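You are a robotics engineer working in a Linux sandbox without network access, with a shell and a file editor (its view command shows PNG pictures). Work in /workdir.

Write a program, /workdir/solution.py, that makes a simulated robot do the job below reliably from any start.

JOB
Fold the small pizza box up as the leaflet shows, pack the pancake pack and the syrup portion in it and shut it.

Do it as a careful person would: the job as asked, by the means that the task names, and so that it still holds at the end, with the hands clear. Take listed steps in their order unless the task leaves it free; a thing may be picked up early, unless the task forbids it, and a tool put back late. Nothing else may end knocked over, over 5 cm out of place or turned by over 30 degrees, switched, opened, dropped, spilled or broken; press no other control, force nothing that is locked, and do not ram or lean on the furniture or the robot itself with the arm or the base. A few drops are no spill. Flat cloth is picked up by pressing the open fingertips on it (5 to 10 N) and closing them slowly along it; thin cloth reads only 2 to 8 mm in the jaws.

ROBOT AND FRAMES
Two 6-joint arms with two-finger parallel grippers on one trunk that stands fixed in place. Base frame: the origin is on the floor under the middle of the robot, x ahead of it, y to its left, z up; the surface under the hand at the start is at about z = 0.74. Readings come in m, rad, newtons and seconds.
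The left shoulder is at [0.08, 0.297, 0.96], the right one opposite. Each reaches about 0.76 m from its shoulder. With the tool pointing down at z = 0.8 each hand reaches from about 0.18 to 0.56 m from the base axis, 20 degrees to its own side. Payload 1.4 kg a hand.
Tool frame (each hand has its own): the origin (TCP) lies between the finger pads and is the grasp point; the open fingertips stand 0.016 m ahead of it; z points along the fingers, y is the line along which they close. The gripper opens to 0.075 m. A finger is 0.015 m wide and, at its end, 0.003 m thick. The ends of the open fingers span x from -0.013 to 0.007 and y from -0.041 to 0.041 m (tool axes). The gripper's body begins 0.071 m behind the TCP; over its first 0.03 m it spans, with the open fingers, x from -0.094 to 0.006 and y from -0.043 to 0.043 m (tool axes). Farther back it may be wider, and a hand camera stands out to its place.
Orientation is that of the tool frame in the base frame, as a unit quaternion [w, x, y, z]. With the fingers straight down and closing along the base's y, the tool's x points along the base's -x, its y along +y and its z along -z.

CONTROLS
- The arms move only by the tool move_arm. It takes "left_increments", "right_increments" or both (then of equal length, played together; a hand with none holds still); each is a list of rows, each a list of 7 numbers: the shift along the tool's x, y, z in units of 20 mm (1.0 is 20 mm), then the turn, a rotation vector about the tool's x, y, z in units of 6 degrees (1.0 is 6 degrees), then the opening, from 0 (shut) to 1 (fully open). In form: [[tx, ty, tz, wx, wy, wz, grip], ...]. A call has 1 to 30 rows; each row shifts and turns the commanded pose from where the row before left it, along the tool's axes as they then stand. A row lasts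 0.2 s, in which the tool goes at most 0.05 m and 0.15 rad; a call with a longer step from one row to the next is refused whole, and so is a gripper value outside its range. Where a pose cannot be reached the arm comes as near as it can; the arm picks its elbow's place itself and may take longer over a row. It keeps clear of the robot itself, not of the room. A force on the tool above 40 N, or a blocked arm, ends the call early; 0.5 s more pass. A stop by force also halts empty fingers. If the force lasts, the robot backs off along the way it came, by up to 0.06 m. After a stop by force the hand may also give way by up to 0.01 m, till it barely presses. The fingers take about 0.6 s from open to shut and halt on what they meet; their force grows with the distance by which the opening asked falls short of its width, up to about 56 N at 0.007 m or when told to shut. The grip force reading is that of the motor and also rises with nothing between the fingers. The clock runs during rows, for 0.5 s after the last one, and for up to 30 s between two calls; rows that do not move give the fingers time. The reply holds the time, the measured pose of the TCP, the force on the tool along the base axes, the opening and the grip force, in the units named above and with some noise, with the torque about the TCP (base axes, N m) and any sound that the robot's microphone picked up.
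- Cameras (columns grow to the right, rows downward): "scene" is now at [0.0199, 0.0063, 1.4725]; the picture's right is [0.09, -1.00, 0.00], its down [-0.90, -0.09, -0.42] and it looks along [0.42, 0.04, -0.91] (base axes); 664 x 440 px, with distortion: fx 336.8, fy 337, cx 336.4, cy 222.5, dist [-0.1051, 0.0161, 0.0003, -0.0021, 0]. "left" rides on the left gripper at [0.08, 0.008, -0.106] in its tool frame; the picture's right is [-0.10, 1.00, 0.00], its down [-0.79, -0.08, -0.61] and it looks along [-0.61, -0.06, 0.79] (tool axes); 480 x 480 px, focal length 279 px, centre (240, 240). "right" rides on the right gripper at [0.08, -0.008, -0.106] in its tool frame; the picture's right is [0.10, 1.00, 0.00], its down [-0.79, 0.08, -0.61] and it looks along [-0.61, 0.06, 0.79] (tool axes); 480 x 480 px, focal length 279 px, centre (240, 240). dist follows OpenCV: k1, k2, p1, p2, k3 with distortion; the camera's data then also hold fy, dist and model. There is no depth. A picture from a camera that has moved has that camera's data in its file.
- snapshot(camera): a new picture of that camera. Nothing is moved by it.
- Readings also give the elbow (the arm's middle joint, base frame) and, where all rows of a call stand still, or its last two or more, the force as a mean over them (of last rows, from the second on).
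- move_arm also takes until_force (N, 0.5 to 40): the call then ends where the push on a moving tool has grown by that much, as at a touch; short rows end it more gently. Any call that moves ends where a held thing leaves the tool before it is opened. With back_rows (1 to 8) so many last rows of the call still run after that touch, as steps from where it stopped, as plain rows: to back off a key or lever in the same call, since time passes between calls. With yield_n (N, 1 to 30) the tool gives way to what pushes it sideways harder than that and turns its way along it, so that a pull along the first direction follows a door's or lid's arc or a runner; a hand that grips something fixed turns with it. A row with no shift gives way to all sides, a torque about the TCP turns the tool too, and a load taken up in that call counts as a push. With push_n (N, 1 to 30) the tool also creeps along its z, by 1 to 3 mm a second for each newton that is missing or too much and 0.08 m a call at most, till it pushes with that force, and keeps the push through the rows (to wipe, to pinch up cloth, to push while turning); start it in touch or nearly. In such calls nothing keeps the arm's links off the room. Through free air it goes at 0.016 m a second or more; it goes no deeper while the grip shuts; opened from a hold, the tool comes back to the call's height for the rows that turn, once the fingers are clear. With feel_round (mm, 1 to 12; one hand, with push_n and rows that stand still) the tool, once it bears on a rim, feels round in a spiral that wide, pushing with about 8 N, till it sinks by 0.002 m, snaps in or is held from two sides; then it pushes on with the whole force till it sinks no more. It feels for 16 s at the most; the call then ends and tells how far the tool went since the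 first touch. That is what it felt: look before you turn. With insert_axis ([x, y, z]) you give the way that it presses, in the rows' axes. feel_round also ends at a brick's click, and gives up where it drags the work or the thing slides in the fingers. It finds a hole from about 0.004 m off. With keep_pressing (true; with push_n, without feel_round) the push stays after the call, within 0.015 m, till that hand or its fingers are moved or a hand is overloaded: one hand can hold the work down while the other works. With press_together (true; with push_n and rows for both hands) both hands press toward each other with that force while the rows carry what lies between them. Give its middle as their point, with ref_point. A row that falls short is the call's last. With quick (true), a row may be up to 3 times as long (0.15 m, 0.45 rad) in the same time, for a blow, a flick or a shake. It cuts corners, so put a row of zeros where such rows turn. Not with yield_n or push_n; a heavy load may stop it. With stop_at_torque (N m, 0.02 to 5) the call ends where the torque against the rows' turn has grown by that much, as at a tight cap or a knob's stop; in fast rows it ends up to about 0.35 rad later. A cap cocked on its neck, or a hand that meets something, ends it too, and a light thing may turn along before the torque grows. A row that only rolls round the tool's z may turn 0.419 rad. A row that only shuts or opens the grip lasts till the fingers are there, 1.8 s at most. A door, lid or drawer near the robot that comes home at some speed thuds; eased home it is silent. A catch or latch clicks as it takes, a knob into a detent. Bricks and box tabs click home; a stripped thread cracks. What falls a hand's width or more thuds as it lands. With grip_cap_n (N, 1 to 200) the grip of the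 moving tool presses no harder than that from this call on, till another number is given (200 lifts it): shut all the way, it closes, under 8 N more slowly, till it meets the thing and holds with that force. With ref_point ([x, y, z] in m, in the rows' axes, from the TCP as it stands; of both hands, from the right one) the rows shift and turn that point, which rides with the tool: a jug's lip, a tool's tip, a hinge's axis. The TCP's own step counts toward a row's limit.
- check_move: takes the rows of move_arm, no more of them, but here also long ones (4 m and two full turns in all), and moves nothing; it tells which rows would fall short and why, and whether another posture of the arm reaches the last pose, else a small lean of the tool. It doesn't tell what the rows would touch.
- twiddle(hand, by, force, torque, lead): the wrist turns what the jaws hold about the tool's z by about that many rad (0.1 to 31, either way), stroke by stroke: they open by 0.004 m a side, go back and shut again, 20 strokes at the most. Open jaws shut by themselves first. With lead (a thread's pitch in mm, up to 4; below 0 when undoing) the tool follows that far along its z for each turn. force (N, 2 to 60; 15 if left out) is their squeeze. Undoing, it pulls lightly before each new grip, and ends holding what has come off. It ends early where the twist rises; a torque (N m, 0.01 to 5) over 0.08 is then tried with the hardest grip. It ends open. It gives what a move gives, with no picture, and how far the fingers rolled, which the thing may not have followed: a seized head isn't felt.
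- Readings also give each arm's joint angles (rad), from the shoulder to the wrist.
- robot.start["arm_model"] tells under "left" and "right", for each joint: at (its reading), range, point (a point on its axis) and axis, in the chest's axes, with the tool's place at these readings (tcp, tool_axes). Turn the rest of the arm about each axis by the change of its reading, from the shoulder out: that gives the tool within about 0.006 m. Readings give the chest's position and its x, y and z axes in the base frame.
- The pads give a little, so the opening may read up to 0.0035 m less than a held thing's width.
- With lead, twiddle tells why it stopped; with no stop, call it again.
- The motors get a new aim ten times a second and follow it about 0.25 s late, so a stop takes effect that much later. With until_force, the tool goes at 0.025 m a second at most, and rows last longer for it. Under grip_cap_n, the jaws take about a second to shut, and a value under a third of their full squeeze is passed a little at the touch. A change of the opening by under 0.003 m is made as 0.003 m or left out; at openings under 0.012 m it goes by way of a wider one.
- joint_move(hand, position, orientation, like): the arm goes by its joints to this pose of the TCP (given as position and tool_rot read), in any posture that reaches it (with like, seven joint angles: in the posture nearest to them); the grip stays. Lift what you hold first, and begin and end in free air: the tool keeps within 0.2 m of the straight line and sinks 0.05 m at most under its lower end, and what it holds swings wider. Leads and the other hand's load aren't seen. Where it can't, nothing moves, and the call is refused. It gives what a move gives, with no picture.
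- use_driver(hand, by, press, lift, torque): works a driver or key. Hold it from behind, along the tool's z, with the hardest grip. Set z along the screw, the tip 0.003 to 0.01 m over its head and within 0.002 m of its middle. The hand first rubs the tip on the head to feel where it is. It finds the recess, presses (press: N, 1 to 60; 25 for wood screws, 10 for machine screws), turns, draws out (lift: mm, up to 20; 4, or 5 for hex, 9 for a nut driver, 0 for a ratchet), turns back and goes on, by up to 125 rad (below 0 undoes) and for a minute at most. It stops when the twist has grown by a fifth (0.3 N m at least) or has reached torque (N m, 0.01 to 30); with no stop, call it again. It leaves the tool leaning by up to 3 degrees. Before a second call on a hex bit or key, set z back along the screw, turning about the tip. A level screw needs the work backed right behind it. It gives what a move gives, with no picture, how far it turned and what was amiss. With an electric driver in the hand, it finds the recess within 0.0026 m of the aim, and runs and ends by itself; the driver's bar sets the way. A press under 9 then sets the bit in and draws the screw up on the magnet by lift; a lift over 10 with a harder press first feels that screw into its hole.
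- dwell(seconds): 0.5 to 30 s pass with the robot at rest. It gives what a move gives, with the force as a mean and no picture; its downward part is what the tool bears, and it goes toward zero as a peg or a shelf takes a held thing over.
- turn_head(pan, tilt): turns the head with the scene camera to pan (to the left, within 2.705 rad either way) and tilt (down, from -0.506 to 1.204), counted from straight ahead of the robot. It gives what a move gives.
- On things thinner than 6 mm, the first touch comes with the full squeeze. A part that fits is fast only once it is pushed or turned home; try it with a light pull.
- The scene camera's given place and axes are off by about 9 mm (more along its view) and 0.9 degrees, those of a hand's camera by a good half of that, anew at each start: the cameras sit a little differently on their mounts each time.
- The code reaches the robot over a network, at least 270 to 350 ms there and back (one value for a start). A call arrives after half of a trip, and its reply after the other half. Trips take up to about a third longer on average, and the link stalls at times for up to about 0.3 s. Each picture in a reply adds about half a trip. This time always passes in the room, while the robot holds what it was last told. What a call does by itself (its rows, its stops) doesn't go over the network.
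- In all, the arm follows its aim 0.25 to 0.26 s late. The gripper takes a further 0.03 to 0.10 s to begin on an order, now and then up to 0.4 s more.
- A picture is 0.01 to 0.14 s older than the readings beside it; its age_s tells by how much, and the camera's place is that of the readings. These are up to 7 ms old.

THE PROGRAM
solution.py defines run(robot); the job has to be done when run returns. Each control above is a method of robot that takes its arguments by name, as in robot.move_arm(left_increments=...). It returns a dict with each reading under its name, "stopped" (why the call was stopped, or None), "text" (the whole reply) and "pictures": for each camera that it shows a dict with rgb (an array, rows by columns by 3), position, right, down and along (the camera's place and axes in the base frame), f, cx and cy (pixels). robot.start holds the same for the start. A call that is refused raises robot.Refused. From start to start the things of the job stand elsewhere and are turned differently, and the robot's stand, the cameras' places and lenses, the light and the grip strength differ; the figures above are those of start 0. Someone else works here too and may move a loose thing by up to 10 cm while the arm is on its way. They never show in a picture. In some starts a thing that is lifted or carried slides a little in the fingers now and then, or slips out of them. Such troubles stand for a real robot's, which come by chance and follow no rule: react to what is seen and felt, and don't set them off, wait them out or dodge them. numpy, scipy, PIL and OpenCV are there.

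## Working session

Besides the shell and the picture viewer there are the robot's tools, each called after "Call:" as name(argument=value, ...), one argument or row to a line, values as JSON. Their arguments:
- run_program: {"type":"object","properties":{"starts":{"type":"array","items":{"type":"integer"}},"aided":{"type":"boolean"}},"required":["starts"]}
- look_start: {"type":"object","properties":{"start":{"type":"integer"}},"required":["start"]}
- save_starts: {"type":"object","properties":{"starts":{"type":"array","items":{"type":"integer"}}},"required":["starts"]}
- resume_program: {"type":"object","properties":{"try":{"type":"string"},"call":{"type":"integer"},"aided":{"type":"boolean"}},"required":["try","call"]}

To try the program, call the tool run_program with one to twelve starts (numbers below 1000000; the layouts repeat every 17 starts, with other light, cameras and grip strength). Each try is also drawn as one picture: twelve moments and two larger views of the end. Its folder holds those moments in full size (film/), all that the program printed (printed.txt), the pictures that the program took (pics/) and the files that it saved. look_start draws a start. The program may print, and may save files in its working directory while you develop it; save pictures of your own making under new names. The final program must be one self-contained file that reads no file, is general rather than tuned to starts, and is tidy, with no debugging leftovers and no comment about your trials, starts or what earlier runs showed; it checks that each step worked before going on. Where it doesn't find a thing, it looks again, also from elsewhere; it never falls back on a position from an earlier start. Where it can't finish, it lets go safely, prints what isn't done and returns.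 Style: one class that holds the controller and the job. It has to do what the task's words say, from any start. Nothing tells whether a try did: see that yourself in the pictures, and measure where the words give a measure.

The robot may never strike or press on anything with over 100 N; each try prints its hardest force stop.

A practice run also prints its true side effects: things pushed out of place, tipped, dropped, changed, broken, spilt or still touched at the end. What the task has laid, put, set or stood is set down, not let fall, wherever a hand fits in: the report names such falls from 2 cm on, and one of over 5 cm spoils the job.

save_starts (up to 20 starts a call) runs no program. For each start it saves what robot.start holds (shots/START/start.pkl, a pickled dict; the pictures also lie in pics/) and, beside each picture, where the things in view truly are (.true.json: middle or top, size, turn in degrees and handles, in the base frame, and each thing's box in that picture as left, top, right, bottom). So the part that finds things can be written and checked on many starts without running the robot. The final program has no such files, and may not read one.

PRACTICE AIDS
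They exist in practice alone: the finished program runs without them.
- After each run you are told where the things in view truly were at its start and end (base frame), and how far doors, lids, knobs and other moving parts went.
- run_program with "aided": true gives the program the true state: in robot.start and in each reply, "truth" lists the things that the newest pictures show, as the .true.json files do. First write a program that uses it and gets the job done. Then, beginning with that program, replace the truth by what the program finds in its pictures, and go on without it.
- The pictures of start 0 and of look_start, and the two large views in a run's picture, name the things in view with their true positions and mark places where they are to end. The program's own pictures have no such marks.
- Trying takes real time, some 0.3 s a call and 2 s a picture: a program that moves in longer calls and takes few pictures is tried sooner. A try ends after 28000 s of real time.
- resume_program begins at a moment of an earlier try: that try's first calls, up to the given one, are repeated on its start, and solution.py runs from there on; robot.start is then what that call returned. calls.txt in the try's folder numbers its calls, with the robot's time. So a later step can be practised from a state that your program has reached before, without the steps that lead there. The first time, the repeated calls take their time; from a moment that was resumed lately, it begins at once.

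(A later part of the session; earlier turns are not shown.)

```bash
cd /workdir; cat d2/c_ways.py d2/y_dev.py
```

```text
# ---- Paths of the fingertips, in the box's frame. Most come in parts, between which the job checks how things stand.
def pin(p, R, press, width=0):
    """The fingertips come down on the card and hold it on the table."""
    return [step(p + 60 * Z, R, width=width), step(p + 12 * Z, speed=25), step(p, speed=5), step(F=-6 * Z), step(F=-press * Z)]


UNPIN = [step(F=-6 * Z), step(rows=2), step(by=15 * Z, speed=8), step(by=60 * Z)]


def prise(crease, out, length, R0, start, inset):
    """One finger pins the card inside the crease, the other nips the panel's edge and the hand rolls it up.

    On the way the inner finger slides into the crease, where the rising panel stops it.
    """
    axis, inner = np.cross(out, Z), -np.sign(R0[:, 1] @ out) * Y / 2
    spot, force = crease - inset * out + 3 * Z, -5 * out - 20 * Z
    flat, wide, span = turn(axis, -3.5) @ R0, min(OPEN, inset + length + 10), inset + length * np.cos(np.radians(start))
    plant = [step(spot + 45 * Z + 12 * out, flat, width=wide, at=inner * wide), step(spot + 10 * Z, at=inner * wide, speed=15),
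             step(spot, at=inner * wide, speed=5), step(F=-6 * Z, at=inner * wide * 0.7), step(F=-20 * Z, at=inner * wide * 0.8),
             step(spot, F=force, M=-250 * axis, at=inner * span, width=0, rows=6)]
    roll = []
    for tilt in np.r_[-3.5:6:1.6, 6:50 - start / 2:2.4]:
        slid, ease = np.clip((tilt - 8) / 22, 0, 1), np.clip((tilt - 25) / 25, 0, 1)
        roll.append(step(spot + slid * (inset - 2) * out, turn(axis, tilt) @ R0, F=force + ease * (2 * out + 4 * Z),
                         M=axis * min(300, 12 * tilt), at=inner * (span - slid * inset), rows=1))
    leave = [step(spot, F=-10 * Z, at=inner * wide, width=wide, rows=3), step(spot, flat, F=-5 * Z, at=inner * wide),
             step(), step(by=14 * Z, speed=10), step(by=31 * Z)]
    return plant, roll, leave


def clamp(crease, out, length, R0, start, tilt):
    """The outer finger goes down beside the raised edge; the jaws shut and rise till they hold the panel's faces."""
    axis, outer = np.cross(out, Z), np.sign(R0[:, 1] @ out) * Y / 2
    along = -hinge(out, 90 - tilt)[0]
    edge = lambda angle: crease + 1.5 * Z + length * hinge(out, angle)[0] - 1.5 * hinge(out, angle)[1]
    depth = min(22, (edge(start)[2] - 2) / -along[2])
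    span = lambda angle: (3 + depth * np.cos(np.radians(angle + tilt))) / np.sin(np.radians(angle + tilt))
    tip, clear = edge(start) + depth * along, (12 - depth * along @ out) * out
    wide = min(OPEN, span(start) + 14 + clear @ out)
    path = [step(tip + clear + 45 * Z, turn(axis, -tilt) @ R0, width=wide, at=outer * wide),
            step(tip + clear + 8 * Z, at=outer * wide, speed=15), step(tip + clear, at=outer * wide, speed=5),
            step(tip, at=outer * wide, speed=8), step(tip, at=outer * span(start), width=span(start), rows=4)]
    for angle in np.linspace(start, 90 - tilt, 12)[1:]:
        path.append(step(edge(angle) + depth * along, at=outer * span(angle), width=span(angle) * (span(angle) > 12),
                         F=-3 * Z, M=axis * min(150, 7 * (angle - start)), rows=1))
    return path + [step(F=-3 * Z, M=axis * 150, width=0, rows=4)], length - depth


def between(start, end):
    """Angles from just after start to end, some 6 degrees apart."""
    return np.linspace(start, end, 2 + int(np.abs(np.subtract(end, start)).max() / 6))[1:]


def swing(crease, out, radius, R0, start, end, rest):
    """Turns a panel that is held by its faces about its crease, and eases it back to where it will stay."""
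    axis = np.cross(out, Z)
    held = lambda angle, strain, rows=1: step(crease + 1.5 * Z + radius * hinge(out, angle)[0], turn(axis, angle - 90) @ R0,
                                              F=-(3 + 5 * strain) * Z, M=axis * 500 * strain, rows=rows)
    return ([held(a, a / end) for a in between(start, end)] + [held(end, 1, 2)]
            + [held(a, (a - rest) / (end - rest)) for a in between(end, rest)])


def twist(foot, up, along, inward, radius, depth, flip, lean, start, end, moment):
    """Takes a flap from the end of its crease and twists it. The flap points `along` at 0 and `inward` at 90."""
    axis = np.cross(along, inward)
    fingers = -up * np.cos(np.radians(lean)) - along * np.sin(np.radians(lean))
    R0 = np.c_[np.cross(flip * inward, fingers), flip * inward, fingers]
    held = lambda a, **more: step(foot + turn(axis, a) @ along * radius, turn(axis, a) @ R0, **more)
    first = held(start)
    take = [step(first["p"] - first["R"][:, 2] * (depth + 18), first["R"], width=36), dict(first, speed=15), step(width=0, rows=4)]
    fold = [held(a, M=axis * moment * min(1, (a - start) / 30), rows=1) for a in between(start, end)] + [step(M=axis * moment, rows=3)]
    leave = [held(a, rows=1) for a in between(end, max(start, 0.6 * end))]
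    return take, fold + leave, [step(width=26, rows=3), step(by=-leave[-1]["R"][:, 2] * (depth + 18), speed=20)]


def on_front(wall, bend, reach, off=0):
    """The point `reach` along the inner wall and `off` its outer face, for the front wall's angle and the bend at its top."""
    along, inward = hinge(-Y, wall + bend)
    top = vec(0, -86.5, 1.5) + 51 * hinge(-Y, wall)[0] + 6.9 * hinge(-Y, wall + np.interp(bend, (0, 64, 140, 180), (0, 16, 16, 55)))[0]
    return top + reach * along - off * inward


def on_side(name, angle, y, lean, radius=31, **more):
    """The fingertips astride a side wall, leaning toward the front."""
    out = X if name == "RS" else -X
    R = turn(np.cross(out, Z), angle - 90) @ down(-90 * np.sign(lean), abs(lean))
    return step(81.5 * out + vec(0, y, 1.5) + radius * hinge(out, angle)[0], R, **more)


def side_grip(name, angle, y, lean):
    """Takes a side wall by its faces, and lets go of it."""
    if angle > 55:
        take = [on_side(name, angle, y, lean, 85, width=36), on_side(name, angle, y, lean, speed=15), step(width=0, rows=5)]
        return take, [step(rows=2), step(width=36, rows=3), step(by=60 * Z)]
    out = X if name == "RS" else -X
    return clamp(81.5 * out + y * Y, out, 51, down(-90 * np.sign(lean), abs(lean)), max(17, angle), 20)[0], [step(rows=2), step(width=60, rows=3), step(by=60 * Z)]


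def roll_over(wall0, bend0, side0, x=39.0, near=33):
    """One finger rolls the inner wall over the ears. The other first holds a side upright, then backs the front wall."""
    inner = -Y / 2

    def touch(wall, bend, radius, off, width, tilt, lean, spin=0, push=0, press=0, **more):
        R = turn(X, lean) @ turn(Y, tilt) @ down(-90 - spin)
        inward = hinge(-Y, wall + bend)[1]
        corner = 7 * R[:, 0] * np.clip(5 * R[:, 0] @ inward, -1, 1)
        clear = off + 1.5 + max(0, 6 * (R @ inner) @ inward)
        return step(x * X + on_front(wall, bend, radius, clear) - corner, R, at=inner * width, width=width, F=push * inward - press * X, **more)

    def braced(bend, radius, lean, push, rows):
        drop = touch(89, bend, radius, 0, OPEN, 20, lean)["p"][2] - 36
        return touch(89, bend, radius, 0, np.hypot(drop, 44), np.degrees(np.arctan2(drop, 44)), lean, push=push, press=3, rows=rows)

    first = touch(wall0, bend0, near, 18, OPEN, 32, 20)
    push = [dict(first, p=first["p"] + vec(0, -15, 45)), dict(first, speed=15)]
    push += [touch(wall0 + (89 - wall0) * u, bend0 + 12 * u, near, 0, OPEN, 32, 20, push=3 * u, rows=1) for u in np.linspace(0, 1, 8)]
    push = [dict(s, p=s["p"] + X * np.clip(46 / np.tan(np.radians(side0)) - 16, 0, 18)) for s in push]
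    over = [braced(bend0 + 16, near, 20, 4, 7)]
    over += [braced(bend, near + 3 * u, 20 - 20 * u, 5 + 4 * u, 3) for bend, u in zip(np.linspace(bend0 + 30, 140, 6), np.linspace(0, 1, 6))]
    over += [touch(89, 140, 34, 0, 70, 10, 0, push=6, rows=4), touch(89, 140, 34, 0, 70, 28, 0, 88, push=6, rows=14)]
    R = over[-1]["R"]
    over += [step(vec(x, -84, 30), R, width=40, rows=7)]
    return push, over, [step(vec(x, -82, 12), R, width=0, F=-2 * Z, rows=5), step(F=-3 * Z, rows=5)]


def roll_again(wall0, lean, x=39.0):
    """For an inner wall that is bent already, the jaws push the front wall and a side upright across their corner.

    One finger stays on the front wall, and the other one climbs onto the inner wall and folds it down.
    """
    def astride(x, y, width, spin, tilt=0, lean=0, z=31, **more):
        R = turn(Z, -spin) @ turn(X, tilt) @ turn(Y, lean) @ down(-178)
        return step(vec(x, y - 7 * np.sin(np.radians(spin)), z), R, at=Y * width / 2, width=width, **more)

    def corner(wall, width, spin, **more):
        s, c = np.sin(np.radians(spin)), np.cos(np.radians(spin))
        return astride(83 + 7 * c - width * s, -88 - 51 * np.cos(np.radians(wall)), width, spin, lean=lean, **more)

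    first = corner(wall0 - 20, OPEN, 24)
    push = [dict(first, p=first["p"] + vec(32, 0, 55)), dict(first, p=first["p"] + 32 * X, speed=15), corner(wall0, 71, 24, F=-2 * X, speed=10)]
    push += [corner(wall0 + (90 - wall0) * u, 71 - 25 * u, 24 + 34 * u, F=3 * u * Y - 2 * X, rows=2) for u in np.linspace(0, 1, 7)[1:]]
    over = [astride(48, -88, 46 + 16 * u, 58, 36 * u, lean, F=3 * Y, rows=2) for u in (0.25, 0.5, 0.75, 1)]
    over += [astride(x, -88, 50, 0, 38, lean, F=3 * Y, rows=9)]
    over += [astride(x, -88, 50 - 20 * u, 0, 38 - 38 * u, lean + (28 - lean) * u, F=2 * Y - 5 * u * Z, rows=3) for u in np.linspace(0, 1, 6)[1:]]
    return push, over, [step(vec(x, -82, 12), over[-1]["R"], width=0, F=-2 * Z, rows=5), step(F=-3 * Z, rows=5)]


def tray_grip(pitch):
    """Takes the finished front wall between the jaws."""
    return [step(vec(0, -83, 80), down(180, pitch), width=40), step(vec(0, -83, 30), speed=15), step(width=0, rows=6)]


def tuck(pitch):
    """The open fingers push both back ears in and then hold the tray's floor down."""
    return [[step(vec(0, 130, 85), down(90, pitch), width=68), step(vec(0, 130, 18), speed=15), step(vec(0, 75, 14), F=-2 * Y, speed=10),
             step(vec(0, 73, 3), F=-1 * Y, speed=5), step(F=-14 * Z)]]


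UNTUCK = [step(rows=3), step(vec(0, 80, 25), speed=8), step(vec(0, 76, 70), speed=10), step(vec(0, 40, 110))]


def on_lid(wall, lid, s):
    """The point s along the lid, the way along it, and its inner face's normal."""
    up, inward = hinge(Y, wall + lid)
    return vec(0, 86.5, 1.5) + 51.1 * hinge(Y, wall)[0] + s * up, up, inward


def lift_lid(R0, reach):
    """Lifts the lid by the flap in the jaws. A pull keeps it straight, so that it is the back wall's crease that gives."""
    def held(wall, lid, flap, pull):
        p, up, inward = on_lid(wall, lid, 163.1)
        return step(p + reach * hinge(Y, wall + lid + flap)[0], turn(X, wall + lid + flap - 90) @ R0, F=pull * up + inward, rows=1)

    stops = (0, 0, 58, 0), (12, 3, 35, 4), (35, 4, 10, 5), (72, 4, -5, 5), (72, 4, -5, 5), (40, 4, 10, 1), (32, 4, 12, 0)
    return ([held(*stop) for start, end in zip(stops, stops[1:]) for stop in between(start, end)],
            [step(width=40, rows=3), step(by=45 * hinge(Y, 50)[0])])


def bend_flap(wall, lid, start, pitch, end):
    """Takes the flap by its tip and folds it, lowering the lid as the hand tilts."""
    def held(wall, angle, back=0, **more):
        slope = wall + lid + angle
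        return step(on_lid(wall, lid, 163.1)[0] + (22 + back) * hinge(Y, slope)[0], turn(X, slope - 90) @ down(180, pitch), **more)

    take = [held(wall, start, 45, width=44), held(wall, start, speed=15), step(width=0, rows=4)]
    fold = [held(wall, angle, M=X * min(130, 5 * (angle - start)), rows=1) for angle in between(start, end)] + [step(M=130 * X, rows=3)]
    fold += [held(*pair, rows=1) for pair in between((wall, end), (wall - 5, 0.6 * end))]
    return take, fold, [step(width=30, rows=3), held(wall - 5, 0.6 * end, 45, speed=20)]


def shove(pitch, wall, lid, end):
    """The shut fingers slide down the back of the lid, push the back wall upright, and bend the lid over the tray.

    They slide down as they bend it, too, so that their drag keeps the tray from tipping.
    """
    def touch(wall, lid, s, tilt, push=0, speed=15):
        p, _, inward = on_lid(wall, lid, s)
        return step(p - 3 * inward, turn(X, tilt - 90) @ down(180, pitch), width=0, F=push * inward, speed=speed)

    s, low = np.interp(wall + lid, (45, 75), (145, 30)), max(0, 52 - wall - lid)
    first = touch(wall, lid, s, np.clip(wall + lid - 25, 18, 32), speed=10)
    push = [dict(first, p=first["p"] + vec(0, 30, -15 * s / 145)), first, touch(wall + 0.7 * low, lid + 0.3 * low, 0.8 * s, 26, 1),
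            touch(wall + low + 4, lid, 15, 30, 1), touch(wall + low + 10, 0, -10, 34, 2), touch(90, 0, -10, 44, 5, 8), touch(72, 0, 5, 40)]
    bend = [touch(68, 0, 85, 42), touch(90, 3, 72, 50, 2.5), touch(90, 25, 58, 58, 6, 8), touch(90, end, 48, end + 20, 5, 8)] * bool(end)
    ease = [touch(*stop, speed=20) for stop in [(86, end / 2, 52, 50)] * bool(end) + [(68, 0.4 * end, 90, 40), (50, 0.35 * end, 130, 30), (32, 0.3 * end, 145, 22)]]
    return push, bend, ease + [step(by=40 * Y)]


def fetch(p, heading, goal, facing, pitch, grip):
    """Takes a thing at p by its width and sets it down at the goal."""
    take = [step(p + 70 * Z, down(heading, pitch), width=OPEN), step(p + 25 * Z, speed=20), step(p, speed=8), step(width=0, rows=10)]
    put = [step(goal + 85 * Z, down(facing, pitch), width=0, rows=1), step(goal + 15 * Z, speed=15), step(goal, F=-2 * Z, speed=5), step(F=-3 * Z, rows=2)]
    return take, [step(p + 25 * Z, speed=10), step(p + 85 * Z, speed=25)], put, [step(width=grip + 10, rows=4), step(by=25 * Z, speed=10), step(by=70 * Z)]


def cradle(side, wall, lid, s, lean, roll, rolled=1, gap=0, push=1, squeeze=0, **more):
    """One finger bears on the back of the lid at s while the other one pushes a wing in."""
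    p, up, inward = on_lid(wall, lid, s)
    width, tilt = 33 / np.sin(np.radians(roll)), turn(up, -side * roll * rolled)
    p = p - 4 * inward + side * X * (69 + 3 * side - width * np.cos(np.radians(roll)))
    fingers = tilt @ inward * np.cos(np.radians(lean)) - up * np.sin(np.radians(lean))
    width = min(OPEN, width + gap)
    return step(p, np.c_[np.cross(tilt @ X, fingers), tilt @ X, fingers], width=width, at=-side * Y * width / 2,
                F=push * inward - squeeze * side * X, **more)


def steer_wing(side, lean, roll):
    """Keeps a wing pushed in while the lid comes down between the sides, and lets go of it."""
    at = lambda lid, **more: cradle(side, 90, lid, 128, lean + 34 - lid, roll, **more)
    return ([at(34, squeeze=2, rows=5), at(34, squeeze=5, rows=3)], *([at(lid, squeeze=5, rows=3) for lid in part] for part in ((42, 51), (60, 69))),
            [at(69, gap=30, push=0, rows=4), step(by=vec(20 * side, 20, 50))])


def far_cradle(wall, lid, lean):
    """Raises the lid from behind, with a finger ready beside the far wing."""
    stops = np.linspace((wall, lid, 148, np.clip(112 - wall - lid, 45, 88)), (90, max(lid, 24), 146, 22), 4)
    first = cradle(-1, *stops[0], 24, 0.5, 30, 0)
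    rise = [dict(first, p=first["p"] + vec(0, 30, -22)), dict(first, speed=10)]
    rise += [cradle(-1, *stop, 24, 0.5, 30, speed=15) for stop in stops[1:]]
    return rise + [cradle(-1, 90, 34, 128, lean, 29, 0.4, 30, speed=8)], *steer_wing(-1, lean, 29)


def near_cradle(lean):
    first = cradle(1, 90, 34, 128, lean, 45, 0.7, 30, 0)
    return [dict(first, p=first["p"] - 30 * on_lid(90, 34, 0)[2]), dict(first, speed=10)], *steer_wing(1, lean, 45)


def lip(lid, pitch, gap=0, roll=27, push=0, squeeze=0, **more):
    """One finger bears on the top of the lid while the other one pushes the flap in."""
    p, up, inward = on_lid(90, lid, 163.1)
    width = 60 + min(gap, 15)
    return step(p - 3 * inward + (gap - width + 5) * up, turn(X, roll + lid - 90) @ down(180, pitch), width=width, at=-Y * width / 2,
                F=push * inward + squeeze * Y, **more)


def shut(lid, pitch):
    """Steers the flap behind the front wall, then rolls that finger out while the other one takes the lid home."""
    first = lip(lid, pitch, 30)
    steer = [lip(lid + 3, pitch, push=2, squeeze=2, rows=6), lip(lid + 5, pitch, push=2, squeeze=5, rows=3)]
    steer += [lip(a, pitch, push=2, squeeze=5, rows=3) for a in np.linspace(lid + 5, 83, 4)[1:]]
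    home = [lip(85, pitch, push=3, rows=3), lip(86, pitch, 15, 12, 3, rows=4), lip(88, pitch, 15, 0, 2, rows=4)]
    return [dict(first, p=first["p"] + 35 * Z), dict(first, speed=10)], steer, home, [step(rows=2), step(by=50 * Z, speed=10)]


def reopen(wall, lid, flap, end, pitch):
    """The shut fingers reach under the flap and lift the lid."""
    def under(lid, reach, drop, **more):
        p = on_lid(wall, lid, 163.1)[0] + 42.3 * hinge(Y, wall + lid + flap)[0] + reach * Y - drop * Z
        return step(p - Y * max(0, p[1] + 91) * (p[2] < 60), turn(X, 62) @ down(180, pitch), width=0, **more)

    return [[under(lid, -35, 5), under(lid, 14, 24, speed=10)] + [under(angle, 18, 12, speed=12) for angle in between(lid, end)] + [step(by=-60 * Y, speed=15)]]


def backstop(pitch):
    """The open fingertips stand behind the back wall and take the push on the flap."""
    at = lambda gap, **more: step(vec(0, 93 + gap, 28), down(-90, pitch), width=OPEN, **more)
    return ([at(25), at(2, speed=8)], [at(0, F=-2 * Y, rows=6), at(0, F=-5 * Y, rows=3)], [at(0, rows=3)],
            [at(20, rows=4), step(by=vec(0, 20, 60))])

import pickle,time
np.set_printoptions(precision=0,suppress=True,linewidth=200)
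SHORT={'right side':'RS','left side':'LS','right front ear':'RF','left front ear':'LF','right back ear':'RB','left back ear':'LB','front wall':'FW','wall top':'WT','inner wall':'IW','back wall':'BW','lid':'LID','right lid wing':'RW','left lid wing':'LW','lid flap':'FL'}
def out(*a): open('out.txt','a').write(' '.join(map(str,a)).replace('. ',' ').replace('.]',']').replace('np.float64','').replace('np.int64','')+'\n')
def I(v): return '['+' '.join(str(int(round(x))) for x in v)+']'
QUIET=True
CAMS=('scene','left','right')
class Dev(PizzaBoxJob):
    def __init__(s,robot):
        s.logs=[]; s.T={k:0 for k in SHORT.values()}; s.tr={}; s.ncall=0; s.fresh=set(); s.front,s.back=HANDS
        class Rb:
            start=robot.start if len(robot.start.get('pictures',()))==3 else pickle.load(open('/workdir/shots/15/start.pkl','rb')); Refused=robot.Refused
            def __getattr__(_,k):
                def f(**a):
                    r=getattr(robot,k)(**a); s.ncall+=1; s.absorb(r); s.last=r; return r
                return f
        s.absorb(robot.start)
        PizzaBoxJob.__init__(s,Rb())
    def absorb(s,r):
        s.fresh=set()
        for t in r.get('truth') or []:
            n=t['name'].replace('small pizza box ',''); s.tr[n]=t; s.fresh.add(SHORT.get(n,n))
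            if n in SHORT: s.T[SHORT[n]]=t['now']
    def trueangles(s):
        sw={'RS':'LS','RF':'LF','RB':'LB','RW':'LW'}; sw.update({v:k for k,v in sw.items()})
        return dict(s.T) if s.front=='left' else {sw.get(k,k):v for k,v in s.T.items()}
    def truebox(s):
        t=s.tr['small pizza box']; return vec(t['centre'][0]*1000,t['centre'][1]*1000,TABLE),turn(Z,t['yaw'])*(1 if s.front=='left' else vec(-1,1,1))
    def memo(s): return pickle.loads(pickle.dumps({k:v for k,v in vars(s).items() if k not in('robot','logs','reply','last') and not callable(v)}))
    def look(s,name):
        v=PizzaBoxJob.look(s,name)
        s.logs.append(dict(cam=name,n=s.ncall,pic=s.last['pictures'][name],r={k:x for k,x in s.reply.items() if k not in('pictures','truth','arm_model','text')},memo=s.memo()))
        return v
    def calibrate(s,views):
        PizzaBoxJob.calibrate(s,views)
        if not s.tr: return
        c,C=s.truebox(); Q=s.box[1]@C.T; s.gauge=(s.box[0]-Q@c,Q); out('gauge',I(s.box[0]-c),'chi2 %.1f'%(s.debug**2).mean(),len(views))
    def mapped(s,p,R): return s.gauge[0]+s.gauge[1]@p,s.gauge[1]@R
    def truething(s,n): t=s.tr[n]; return s.mapped(vec(t['centre'][0]*1000,t['centre'][1]*1000,TABLE),turn(Z,t['yaw']))
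    def see(s,least=.62,**guess):
        s.angle.update(guess); s.worked.update(guess); s.guess=guess; k=len(s.logs); was=s.box[0]
        try: views=PizzaBoxJob.see(s,least,**guess)
        except Mishap: out('   see[%d]'%s.ncall,s.state(),'sh%.2f'%s.share,'ERR lost'); raise
        fr=set().union(*[l['memo']['fresh'] for l in s.logs[k:]]); s.logs.append(dict(n=s.ncall,memo=s.memo(),r=s.logs[-1]['r'],seen=1)); bad=''
        if s.tr:
            if s.front!='left': fr={ {'R':'L','L':'R'}[k[0]]+k[1] if k in('RS','LS','RF','LF','RB','LB','RW','LW') else k for k in fr}
            box=s.mapped(*s.truebox()); A=s.trueangles(); d=(s.box[0]-box[0])@box[1]; Q=box[1].T@s.box[1]; dy=np.degrees(np.arctan2(Q[1,0],Q[0,0]))
            e={k:s.angle[k]-A[k] for k in A if k in fr}
            if 'IW' in e: e['IW']+=s.angle['WT']-A['WT']
            e.pop('WT',0); bad=' '.join('%s%+d'%kv for kv in e.items() if abs(kv[1])>5)
            if 'small pizza box' in fr and (np.abs(d).max()>3 or abs(dy)>1.2): bad+=' d%s y%.1f'%(I(d[:2]),dy)
            for n in s.things:
                d=np.linalg.norm(s.things[n][0]-s.truething(n)[0])
                if n in fr and d>12: bad+=' %s%d'%(n[:3],d)
        if np.linalg.norm(was-s.box[0])>12: bad+=' MOVED%d'%np.linalg.norm(was-s.box[0])
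        if guess or bad or s.share<.8: out('   see[%d]'%s.ncall,s.state() if s.tr else ' '.join('%s%.0f'%(k,v) for k,v in s.angle.items() if abs(v)>3),'sh%.2f'%s.share,'ERR '+bad if bad else '')
        return views
    def spot(s,name,view,pose,reach,in_box=False):
        r=PizzaBoxJob.spot(s,name,view,pose,reach,in_box)
        if reach!=130: s.spots=getattr(s,'spots',[])+['%s%s%.2f'%(view['name'][0],'B' if in_box else 'T',r[0])]
        return r
    def find(s,name,views):
        s.spots=[]; PizzaBoxJob.find(s,name,views); p=s.goods()[name][0]
        out('  # inbox' if name in s.packed else '  # found',name[:3],I((p-s.box[0])@s.box[1]),' '.join(s.spots),'err%d'%np.linalg.norm(p-s.truething(name)[0]) if name in s.tr and hasattr(s,'gauge') else '')
    def state(s):
        t=s.tr.get('small pizza box')
        if not t: return ''
        return 'box%s y%.0f%s '%(I(s.truebox()[0][:2]),t['yaw'],' t%s z%s'%(t['tilt'],t['centre'][2]) if t['tilt'] else '')+' '.join('%s%.0f'%(k,v) for k,v in s.trueangles().items() if abs(v)>1.9)
    def note(s,*a): out('  #',*a)
    def audit(s,rows):
        m=s.margins(rows); bad={('%s %s'%(k[0][0],k[1]) if k!='arms' else k):int(v) for k,v in m.items() if v<5}
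        if bad: out('  tight',bad)
    def show(s,rows,tag,halted):
        r=s.reply; s.logs.append(dict(tag=tag,n=s.ncall,memo=s.memo(),r={k:v for k,v in r.items() if k not in('pictures','truth','text')}))
        if tag in('','travel') and not halted and 'heard' not in r: return
        o='%s[%d]'%(tag,s.ncall); c,B=s.box
        for h in rows:
            p,R=s.pose(h); o+=' %s%s e%s F%s'%(h[0],I((p-c)@B),I((p-s.aim[h][0])@B),I(-vec(*r[h+'_ft_force'])@B))
            if s.width(h)>.5: o+=' w%.0f/%.0f'%(s.width(h),r[h+'_finger_force'])
            e=np.degrees(logm(R@s.aim[h][1].T))@B
            if abs(e).max()>2.5: o+=' r'+I(e)
        ex=[(k[:25],str(r[k])[:70]) for k in r if k not in s.robot.start and not any(w in k for w in('allow','mean','so far','truth','stopped'))]
        out(o,'|',s.state(),ex or '',(r['stopped'] or '')[:70])
    def resume(s,run,n):
        import glob
        l=[l for l in pickle.load(open(glob.glob('/workdir/runs/%s*/log.pkl'%run)[0],'rb')) if l['n']<=n][-1]
        vars(s).update(l['memo']); s.worked=l['memo'].get('worked') or {k for k,v in s.angle.items() if abs(v)>2.5}; s.calibrated=True; s.inset=l['memo'].get('inset',19); s.clicks=getattr(s,'clicks',0); s.wanted=getattr(s,'wanted',None); s.ncall=n; s.reply=l['r']
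    def save(s): pickle.dump(s.logs,open('log.pkl','wb'))
def run(robot):
    j=Dev(robot); t=time.time()
    try: experiment(j)
    except Unfinished as e: out('UNFINISHED',e)
    except Exception: import traceback; out(''.join(traceback.format_exc().splitlines(True)[-9:]))
    finally: out('END robot %.0f s, real %.0f s, cpu %.0f s, calls %d'%(j.reply['time_s'],time.time()-t,time.process_time(),j.ncall)); j.save()
    if QUIET:
        try: j.show=j.audit=j.note=lambda *a:0; j.let_go(); robot.turn_head(pan=2.5,tilt=-.4)
        except Exception: pass
```

```bash
cd /workdir; cat d2/d_ctl.py d2/e_see.py
```

```text
class PizzaBoxJob:
    def __init__(self, robot):
        self.robot, self.reply = robot, robot.start
        self.flaws = dict(USUAL_FLAWS)
        self.skew = {name: np.zeros(6) for name in ("scene", *HANDS)}  # true less given pose of each camera
        self.front, self.back = HANDS  # the hands at the front wall's end and at the lid's
        self.leaflet = self.edge = None
        self.calibrated = False
        self.clicks, self.share, self.locked, self.inset = 0, 1, False, INSET
        self.worked = set()  # the creases that have been bent
        self.wanted = None  # the thing that is being fetched
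        self.tray = None  # the waypoint at which the front hand holds the front wall, while it does
        self.box, self.angle = ROOM, dict.fromkeys(CREASES, 0.0)
        self.things, self.packed = {}, {}  # the poses of those on the table, and of those in the box in its frame
        self.command, self.aim, self.mount, self.unsure = {}, {}, {}, set()
        for hand in HANDS:
            self.adopt(hand)
            (p, R), (c, C) = self.read(hand), given_pose(robot.start["pictures"][hand])
            self.mount[hand] = (c - p) @ R, R.T @ C
        self.unsure.clear()

    # ---- Moving the arms

    def read(self, hand):
        w, *xyz = self.reply[hand + "_tool_rot"]
        R = Rotation.from_quat([*xyz, w]).as_matrix()
        return 1000 * vec(*self.reply[hand + "_position"]) + R @ TIP, R

    def width(self, hand):
        return 1000 * self.reply[hand + "_grip_width"]

    def laden(self, hand):
        return bool(self.wanted) and abs(self.width(hand) - SIZES[self.wanted][1]) < 12

    def pose(self, hand):
        return true_pose(hand, self.flaws[hand], *self.read(hand))

    def tip(self, hand):
        """Where a hand's fingertips are in the box's frame."""
        return (self.pose(hand)[0] - self.box[0]) @ self.box[1]

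    def adopt(self, hand):
        """Takes the readings for the command, which is roughly right after a stop."""
        width = self.aim[hand][3] if hand in self.aim else min(OPEN, self.width(hand))
        self.command[hand] = self.read(hand)
        self.aim[hand] = (*self.pose(hand), np.zeros(6), width)
        self.unsure.add(hand)

    def room(self, poses):
        """How many mm the arms keep from their limits, each other and what stands around, along the poses' last axis."""
        room, balls, n = {}, [], len(HULL)
        off_plate = lambda b: (np.hypot(np.maximum(b[..., 0] - 170, 0), np.maximum(b[..., 2] - 866, 0)) - RADII)[..., GUARDED].min(-1)
        for hand, (p, R, wrench, width) in poses.items():
            q, spare = motor_angles(hand, self.flaws[hand], p, R)
            b = hull(hand, p, R, width)
            balls.append(b[..., GUARDED, :])
            room[hand, "reach"] = 3 * spare
            room[hand, "joints"] = 150 * np.minimum(q - LIMITS[0], LIMITS[1] - q).min(-1)
            room[hand, "table"] = (b[..., 2] - TABLE - RADII)[..., 7:n - 1].min(-1)
            room[hand, "plate"] = off_plate(b)
            if np.abs(wrench[..., :3]).max() > 5:
                q = wound_up(hand, q, wrench)
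                beyond = forward(hand, q)[0][3]
                room[hand, "force"] = np.minimum(off_plate(hull(hand, *beyond, width)), 8 + 150 * np.minimum(q - LIMITS[0], LIMITS[1] - q).min(-1))
                room[hand, "strain"] = 125 - np.linalg.norm(beyond[0] - p, axis=-1)
            if self.leaflet:
                room[hand, "leaflet"] = (self.off_leaflet(b) - RADII)[..., SOLID].min(-1)
                room[hand, "edge"] = np.where(p[..., 2] < TABLE + 8, ((b[..., n::len(FINGERS), :] - self.edge[0]) @ self.edge[1]).min(-1), 99)
            for name in self.things.keys() - {self.wanted}:
                room[hand, name] = (self.off_thing(name, b) - RADII)[..., SOLID].min(-1)
        if len(balls) > 1:
            gaps = np.linalg.norm(balls[0][..., None, :] - balls[1][..., None, :, :], axis=-1)
            room["arms"] = (gaps - RADII[GUARDED] - RADII[GUARDED, None]).min((-1, -2))
        return {key: value.min(-1) for key, value in room.items()}

    def goods(self):
        """The poses in the room of the things to pack, wherever they are."""
        return self.things | {name: (self.box[0] + self.box[1] @ p, self.box[1] @ R) for name, (p, R) in self.packed.items()}

    def off_leaflet(self, points):
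        origin, axes, size = self.leaflet
        return np.linalg.norm(np.maximum(np.abs((points - origin) @ axes) - size, 0), axis=-1)

    def off_thing(self, name, points):
        (origin, axes), half = self.goods()[name], SIZES[name] / 2
        return np.linalg.norm(np.maximum(np.abs((points - origin) @ axes - half * Z) - half, 0), axis=-1)

    def margins(self, rows):
        """The room along rows for one or both hands, the other hand staying where it is."""
        n = max(map(len, rows.values()))
        room = self.room({hand: columns(rows.get(hand, [self.aim[hand]]), n) for hand in HANDS})
        return {key: value for key, value in room.items() if key == "arms" or key[0] in rows}

    def margin(self, rows):
        return min(self.margins(rows).values())

    def rows(self, hand, path, frame=None):
        """The rows of a path from its own first waypoint on."""
        return sample(self.aim[hand], [dict(path[0], rows=1)] + path[1:], frame or self.box)

    def move(self, hand, path, cap=200, tag="", **other):
        """Follows waypoints in the box's frame, the other hand keeping step with its own."""
        if not self.play({h: sample(self.aim[h], mine, self.box) for h, mine in {hand: path, **other}.items()}, cap, tag):
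            raise Mishap("a hand was stopped")

    def play(self, rows, cap=200, tag=""):
        """The soft joints are wound up beyond each pose by as much as gives the forces asked for."""
        self.audit(rows)
        n, goals = max(map(len, rows.values())), {}
        for hand, mine in rows.items():
            p, R, wrench, width = columns(mine, n)
            q = wound_up(hand, motor_angles(hand, self.flaws[hand], p, R)[0], wrench)
            goals[hand] = list(zip(*forward(hand, np.clip(q, *LIMITS))[0][3], np.minimum(width, OPEN)))
            self.aim[hand] = mine[-1]
        table, source = {hand: [] for hand in rows}, []
        for i in range(n):
            legs = {}
            for hand in rows:
                (p0, R0), (p1, R1, _) = self.command[hand], goals[hand][i]
                legs[hand] = p1 - R1 @ TIP - p0 + R0 @ TIP, logm(R0.T @ R1)
            k = 1 + int(max(max(np.linalg.norm(d) / 48, np.linalg.norm(w) / 0.145) for d, w in legs.values()))
            source += [i] * k
            for hand, (d, w) in legs.items():
                for j in range(k):
                    shift = (self.command[hand][1] @ expm(w * j / k)).T @ d / k
                    table[hand].append([*map(float, np.r_[shift / 20, np.degrees(w) / k / 6, goals[hand][i][2] / OPEN])])
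                self.command[hand] = goals[hand][i][:2]
        for i in range(0, len(source), 30):
            self.reply = self.robot.move_arm(grip_cap_n=cap, **{hand + "_increments": part[i:i + 30] for hand, part in table.items()})
            self.clicks += "click" in self.reply.get("heard", "")
            if self.reply["stopped"] or any("out of reach" in key for key in self.reply):
                self.show(rows, tag, True)
                return self.carry_on(rows, source[i:], cap)
        self.show(rows, tag, False)
        return True

    def carry_on(self, rows, source, cap):
        """After a stop. Plays the rest of the rows if all that happened is that open jaws lost touch with the card."""
        aims, loss = dict(self.aim), re.search(r"row (\d+) \((\w+) hand\): the held thing left", self.reply["stopped"] or "")
        for hand in HANDS:
            self.adopt(hand)
        if not loss:
            return False
        rest = {hand: rows.get(hand, [])[source[int(loss[1]) - 1]:] or [aims[hand]] for hand in HANDS}
        return rest[loss[2]][0][3] > 0 and self.play(rest, cap)

    def reseat(self, hand):
        """After a stop the command's whereabouts are lost; a move by the joints in free air sets it anew."""
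        p, R = self.read(hand)
        *xyz, w = Rotation.from_matrix(R).as_quat()
        for shift in (10 * Z, 15 * X, 15 * np.sign(FOOT[hand][1]) * Y):
            try:
                self.reply = self.robot.joint_move(hand=hand, position=((p + shift - R @ TIP) / 1000).tolist(), orientation=[w, *xyz],
                                                   like=self.reply[hand + "_joint angles"])
            except self.robot.Refused:
                continue
            self.adopt(hand)
            self.command[hand] = p + shift, R
            self.unsure.discard(hand)
            return

    def clearance(self, hand, rows):
        """For each row, how far the hand and the forearm stay from the card and the table."""
        card = np.concatenate([t + CARD[name] @ Q.T for name, (t, Q) in placements(self.angle, self.box).items()])
        p, R, width = columns(rows, len(rows), (0, 1, 3))
        balls, radii = hull(hand, p, R, width)[:, SOLID], RADII[SOLID]
        if self.laden(hand):
            ends = vec(-1, 1)[:, None] * (SIZES[self.wanted][0] / 2 - 20) * R[:, None, :, 0]
            balls, radii = np.concatenate([balls, p[:, None] + ends], 1), np.r_[radii, 25, 25]
        return (np.minimum(cKDTree(card).query(balls)[0], balls[..., 2] - TABLE) - radii).min(1)

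    def route(self, hand, start, end):
        """Rows through free air: away from the start, across by the joints, and in to the end."""
        rest = (*forward(hand, np.radians([0, 10, -10, 65, 0, 0]))[0][3], np.zeros(6), end[3])

        def across(a, b):
            q0, q1 = inverse(hand, *a[:2])[0], inverse(hand, *b[:2])[0]
            n = 2 + int(max(np.abs(q1 - q0).max() / 0.11, np.linalg.norm(b[0] - a[0]) / 38))
            return [(p, R, np.zeros(6), end[3]) for p, R in zip(*forward(hand, np.linspace(q0, q1, n)[1:])[0][3])]

        def exits(row):
            ways = [[step(by=up * Z - back * row[1][:, 2], speed=25)]
                    for up, back in ((0, 0), (30, 0), (0, 40), (70, 0), (40, 50), (120, 0), (0, 100), (80, 80), (180, 0))]
            ways += [[step(by=-back * row[1][:, 2], speed=25), step(by=up * Z, speed=25)] for up, back in ((90, 70), (130, 110))]
            ways = [sample(row, way, ROOM) for way in ways]
            floor, room = min(self.clearance(hand, [row])[0], 25) - 6, min(self.margin({hand: [row]}), 10) - 6
            return [way for way in ways if self.clearance(hand, way).min() >= floor and self.margin({hand: way}) >= room] or ways[:1]

        options = [(leave, via, enter) for leave in exits(start) for enter in exits(end) for via in ([], [rest])]
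        best = None
        for leave, via, enter in sorted(options, key=lambda o: len(o[0]) + 14 * len(o[1]) + len(o[2])):
            stops = [leave[-1], *via, enter[-1]]
            middle = sum((across(a, b) for a, b in zip(stops, stops[1:])), [])
            room = min(self.clearance(hand, middle).min() - 15, self.margin({hand: middle}))
            if best is None or room > best[0]:
                best = room, leave + middle + enter[-2::-1] + [end]
            if room >= 12:
                break
        self.note("route", round(best[0]), len(best[1])) if best[0] < 8 else 0
        return best[1]

    def travel(self, hand, goal, frame=None, cap=200):
        for _ in range(2):
            if hand in self.unsure:
                if self.aim[hand][0][2] < TABLE + 75:
                    self.play({hand: sample(self.aim[hand], [step(by=Z * (TABLE + 80 - self.aim[hand][0][2]))], ROOM)}, cap)
                self.reseat(hand)
            if not self.play({hand: self.route(hand, self.aim[hand], self.rows(hand, [goal], frame)[0])}, cap, "travel"):
                raise Mishap("the way is blocked")
            if np.linalg.norm(self.read(hand)[0] - self.command[hand][0]) < 14:
                return
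            self.note("astray", I(self.read(hand)[0] - self.command[hand][0]))
            self.adopt(hand)

    def park(self, *hands):
        for hand in hands:
            side = np.sign(FOOT[hand][1])
            goal = step(vec(270, 420 * side, 960), down(30 * side, 5), width=OPEN)
            if np.linalg.norm(self.aim[hand][0] - goal["p"]) > 25:
                self.travel(hand, goal, ROOM)

    # ---- Seeing

    def camera(self, name, given, flaws, skew):
        """The true pose of a camera from the given one."""
        p, R = given
        if name in HANDS:
            c, C = self.mount[name]
            p, R = true_pose(name, flaws[name], p - R @ C.T @ c, R @ C.T)
            p, R = p + R @ c, R @ C
        return p + R @ skew[name][:3], R @ expm(skew[name][3:])

    def look(self, name):
        picture = self.robot.snapshot(camera=name)["pictures"][name]
        view = dict(picture, name=name, given=given_pose(picture))
        view["p"], view["R"] = self.camera(name, view["given"], self.flaws, self.skew)
        solids = []
        for hand in HANDS:
            (p, R), width = self.pose(hand), self.width(hand)
            solids += [p + (FINGER + width / 2 * Y) * (1, side, 1) @ R.T for side in (1, -1)] + [p + PALM @ R.T]
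            if self.laden(hand):
                solids.append(p + CUBE * (SIZES[self.wanted] / 2 + (8, 4, 16)) @ R.T)
            if hand != name:
                solids += [c + (r + (3 if link == 3 else -7)) * BALL for c, (link, *_, r) in zip(hull(hand, p, R, width)[SOLID], HULL[SOLID])]
        if self.edge and name == "scene":
            solids.append(vec(90, 0, 845) + CUBE * (76, 420, 3))
        return develop(view, paint(view, solids))

    def survey(self):
        """Finds the flat blank with the arms out of the way. If its lid lies to the left, the job is done in mirror image."""
        flat = slabs(ROOM, self.angle)
        for pan, tilt in ((0.05, 1.12), (0.05, 0.95), (0.4, 1.1), (-0.3, 1.1)):
            self.reply = self.robot.turn_head(pan=pan, tilt=tilt)
            view = self.look("scene")
            pose = match(view, view["brown"], flat, TABLE_TOP, 600, np.arange(0, 360, 4))[1]
            (origin, axes), _, share, _ = align([dict(view)], pose, self.angle, dict(box=(30, 8), scene=(7, 0.7)), (6, 4, 3, 2, 2))
            if share > 0.6:
                mirrored = axes[0, 0] > 0
                self.box = origin, axes * vec(-1 if mirrored else 1, 1, 1)
                self.front, self.back = HANDS[::-1] if mirrored else HANDS
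                self.edge, self.leaflet = find_edge(view), find_leaflet(view)
                return view
        raise Unfinished("the blank is not to be seen")

    def vantage(self, hand, target, swing, pitch, roll, distance):
        """The waypoint in the room from which a hand's camera has the target above its fingers."""
        ray = target - FOOT[hand]
        R = down(np.degrees(np.arctan2(ray[1], ray[0])) + swing, pitch, roll)
        return step(target - R @ (self.mount[hand][0] + distance * unit(vec(-0.35, 0, 1))), R, width=OPEN)

    def visit(self, hand, targets, way):
        """Brings a hand's camera to one of the targets from a given side, if there is room for that."""
        for distance, target in itertools.product((230, 280, 330), targets):
            goal = self.vantage(hand, target, *way, distance)
            rows = self.rows(hand, [goal], ROOM)
            if self.margin({hand: rows}) > 25 and self.clearance(hand, rows)[0] > 50:
                self.travel(hand, goal, ROOM)
                return True
        return False

    def tour(self, hand):
        """Pictures of the blank from many sides."""
        targets = sorted((self.box[0] + self.box[1] @ vec(x, y, 0) for x in (0, 60, -60) for y in (-70, 20, 110, 200)),
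                         key=lambda p: np.linalg.norm(p - FOOT[hand] * (0, 0.5, 1) - 400 * X))
        views = [self.look(hand) for way in VIEWPOINTS if self.visit(hand, targets, way)]
        self.park(hand)
        return views

    def calibrate(self, views):
        """Finds the arms' flaws and the cameras' skew that explain where the views show the blank and the fingertips."""
        doubt = np.r_[6, 6, 9, [0.011] * 3, [3.3, 3.3, 6, 0.006, 0.006, 0.005] * 2,
                      np.tile(np.r_[8, 3, 1.3, np.radians([0.5, 0.15, 0.3, 1.9, 1.7, 2.8]), 1, 1.1, 1.1], 2), 30, 30, 0.1]
        tips = {hand: (FINGERTIP + self.width(hand) / 2 * Y) * np.array([(1, 1, 1), (1, -1, 1)]) for hand in HANDS}
        mine = {name: [view for view in views if view["name"] == name] for name in ("scene", *HANDS)}

        def unpack(x):
            x = x * doubt
            flaws = {hand: USUAL_FLAWS[hand] + d for hand, d in zip(HANDS, x[18:42].reshape(2, 12))}
            return flaws, dict(zip(mine, x[:18].reshape(3, 6))), vec(*x[42:44], 0), expm(x[44] * Z)

        def predicted(name, given, flaws, skew, shift, spin):
            p, R = self.camera(name, given, flaws, skew)
            return self.box[0] + (p - self.box[0] - shift) @ spin, spin.T @ R

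        def tip_pixels(hand, skew):
            c, C = self.mount[hand]
            return project(dict(mine[hand][0], p=c + C @ skew[:3], R=C @ expm(skew[3:])), tips[hand])

        def sighted(view, first):
            if first and view["name"] in HANDS:
                swivel(view, self.box)
                align([view], self.box, self.angle, {view["name"]: (25, 8)}, (20, 14, 10))
            *_, share, information = align([view], self.box, self.angle, {view["name"]: (25, 8)}, (7, 5, 3, 2, 2))
            spread = np.linalg.inv(information[-7:, -7:] + np.diag(vec(*[100] * 3, 1, 1, 1, 0.4) ** -2))[:6, :6] / 3
            weight = np.linalg.cholesky(np.linalg.inv(spread + np.diag(vec(*[0.4] * 3, *[0.0012] * 3) ** 2))).T
            return *view["given"], view["p"], view["R"], weight * (share > 0.6)

        def misfits(x):
            model = unpack(x)
            errors = [(tip_pixels(hand, model[1][hand]) - seen[hand]).ravel() / 0.5 for hand in HANDS]
            for name, (c, C, p, R, weight) in sightings.items():
                c, C = predicted(name, (c, C), *model)
                error = apply(weight, np.c_[c - p, logm(C @ R.swapaxes(1, 2))])
                errors.append((error / (1 + (error ** 2).sum(1, keepdims=True) / 25) ** 0.25).ravel())
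            return np.concatenate(errors + [x])

        x = np.zeros(len(doubt))
        light = {hand: np.percentile([view["light"] for view in mine[hand]], 80, axis=0) for hand in HANDS}
        seen = {hand: [fingertip(light[hand], guess) for guess in tip_pixels(hand, np.zeros(6))] for hand in HANDS}
        for first in (True, False):
            for view in views:
                view["p"], view["R"] = predicted(view["name"], view["given"], *unpack(x))
            sightings = {name: columns([sighted(view, first) for view in mine[name]], 0, range(5)) for name in mine}
            fit = least_squares(misfits, x, max_nfev=12)
            x = fit.x
        self.debug = fit.fun
        self.flaws, self.skew, shift, spin = unpack(x)
        self.box = self.box[0] + shift, spin @ self.box[1]
        for hand in HANDS:
            self.aim[hand] = (*true_pose(hand, self.flaws[hand], *self.command[hand]), *self.aim[hand][2:])

    def clutter(self, view, but=None):
        """The pixels of the leaflet and of the things to pack."""
        origin, axes, size = self.leaflet
        solids = [origin + CUBE * (size + 8) @ axes.T] + [p + SKINS[name] @ R.T for name, (p, R) in self.goods().items() if name != but]
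        return cv2.dilate(paint(view, solids), np.ones((5, 5))) > 0

    def spot(self, name, view, pose, reach, in_box=False):
        """The score and the pose of a thing to pack in a view. It is warmer than the table, and both redder and paler than the card."""
        card, tint = paint(view, slabs(self.box, self.angle)), view["tint"]
        odd = np.where(cv2.dilate(card, np.ones((5, 5))), 0, (tint - 0.05) / 0.025)
        inside = (cv2.erode(card, np.ones((5, 5))) > 0) & np.isfinite(tint)
        if in_box and inside.any():
            odd[inside] = 8 * np.abs(tint[inside] / np.median(tint[inside]) - 1.05) - 3
        odd = np.float32(np.where(self.clutter(view, name), 0, np.nan_to_num(np.clip(odd, -1, 1))))
        for reach, turns in ((reach, np.arange(0, 180, 9)), (25, np.arange(-12, 13, 3))):
            score, pose = match(view, odd, [SKINS[name]], pose, reach, turns if SIZES[name][0] > SIZES[name][1] else [0])
        return score, pose

    def find(self, name, views):
        """Seeks a thing all over the table and in the box, looking from elsewhere while it doesn't show."""
        self.things.pop(name, None)
        places = [(TABLE_TOP, 700)] + [(self.box, 110, True)] * self.locked
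        lookouts = product([self.box[0]] * self.locked + [vec(420, y, TABLE) for y in (380, -380, 150, -150)], VIEWPOINTS[:2], HANDS)
        for target, way, hand in [(None, None, None)] + lookouts:
            if hand:
                self.park(self.other(hand))
                views = [self.look("scene"), self.look(hand)] if self.visit(hand, [target], way) else []
            score, (p, R) = max([(0, ROOM)] + [self.spot(name, view, *place) for view in views for place in places], key=lambda found: found[0])
            if score > 0.55:
                inside = (p - self.box[0]) @ self.box[1], self.box[1].T @ R
                if self.locked and np.abs(inside[0] + SKINS[name] @ inside[1].T - 4 * Y).max() < 78:
                    self.packed[name] = inside
                else:
                    self.things[name] = p, R
                return
        raise Unfinished(f"the {name} is not to be seen")

    def bent(self):
        """The creases that have been worked and are free to move."""
        fixed = [*LOCKED] * bool(self.locked or self.tray) + ["RB", "LB"] * ("BW" in self.worked) + ["WT"]
        return [name for name in CREASES if name in self.worked and name not in fixed]

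    def fit(self, views, expected, loose, start=None):
        """Fits the box to the views, searching through all angles of the loose creases. Returns how well it fits, the box and its angles."""
        spread = {name: 3 if name in self.bent() else 0.1 for name in CREASES} | dict.fromkeys(loose, 6) | {"WT": 0.5}
        spread.update(box=(25, 6), scene=(0.7, 0.07), left=(1.5, 0.4), right=(1.5, 0.4))
        box, angle, _, _ = align([dict(views[0])], start or self.box, expected, spread, (12, 8, 5, 3))
        for _ in range(2):
            for crease in loose:
                tried = angle[crease] + np.arange(-120, 120, 1.5 if crease in ("BW", "LID") else 3)
                tried = [a for a in tried if LEAST.get(crease, -3) <= a <= MOST.get(crease, 95)] or [expected[crease]]
                angle[crease] = max(tried, key=lambda a: evidence(views, box, angle | {crease: a}, crease) - min(abs(a - expected[crease]) / 4, 7))
            copies = [dict(view) for view in views]
            box, angle, share, _ = align(copies, box, angle, spread | {"box": (4, 1.5)}, (5, 3, 2, 2) if loose else (9, 5, 3, 2, 2))
            if share > 0.93:
                break
        return share - 2 * np.mean([misfit(view, box, angle) for view in copies]), box, angle

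    def perceive(self, views, loose):
        """Fits the box where it is expected. Failing that, seeks it all round, in the other shapes that it may have taken."""
        for view in views:
            view["clutter"] = self.clutter(view)
        best = self.fit(views, self.angle, loose)
        if best[0] < 0.85:
            shapes = LID_SHAPES if "BW" in self.bent() else FRONT_SHAPES if "FW" in self.bent() else []
            starts = []
            for shape in [{}] + shapes:
                angle = self.angle | shape
                found = match(views[0], np.where(views[0]["clutter"], 0, views[0]["brown"]), slabs(ROOM, angle), self.box, 170, np.arange(-42, 43, 6))[1]
                for box in (self.box, found):
                    box, fitted, share, _ = align([dict(views[0])], box, angle, dict.fromkeys(shape, 8) | dict(box=(25, 6), scene=(0.7, 0.07)), (10, 6, 4, 3))
                    starts.append((share - 2 * misfit(views[0], box, fitted), fitted, box))
            for (_, angle, box), creases in itertools.product(sorted(starts, key=lambda start: -start[0])[:3], (self.bent(), [])):
                quality, *fit = self.fit(views, angle, creases, box)
                best = max(best, (quality - 0.04, *fit), key=lambda fit: fit[0])
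                if best[0] > 0.85:
                    break
        return best

    def faces_box(self, hand):
        (p, R), (c, C) = self.pose(hand), self.mount[hand]
        local = (np.concatenate(slabs(self.box, self.angle)) - p - R @ c) @ R @ C
        return (np.abs(local[:, :2]).max(1) < 0.8 * local[:, 2]).mean() > 0.15

    def see(self, least=0.62, **guess):
        """Looks at the box and the things. The creases named have just been worked, and may stand near the angles given."""
        self.angle.update(guess)
        self.worked.update(guess)
        for _ in range(2):
            views = [self.look(name) for name in ("scene", *filter(self.faces_box, HANDS))]
            self.share, box, angle = self.perceive(views, [name for name in guess if name != "WT"])
            if self.share > 0.72:
                break
        if self.share < least:
            raise Mishap("the box is not as expected")
        self.box, self.angle = box, angle
        views += [self.look(hand) for hand in HANDS if self.wanted in self.things and not self.faces_box(hand)
                  and np.linalg.norm(self.aim[hand][0] - self.things[self.wanted][0]) < 130]
        for name, pose in self.things.items():
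            score, pose = max((self.spot(name, view, pose, 130) for view in views), key=lambda found: found[0])
            if score > 0.58:
                self.things[name] = pose
        return views
```

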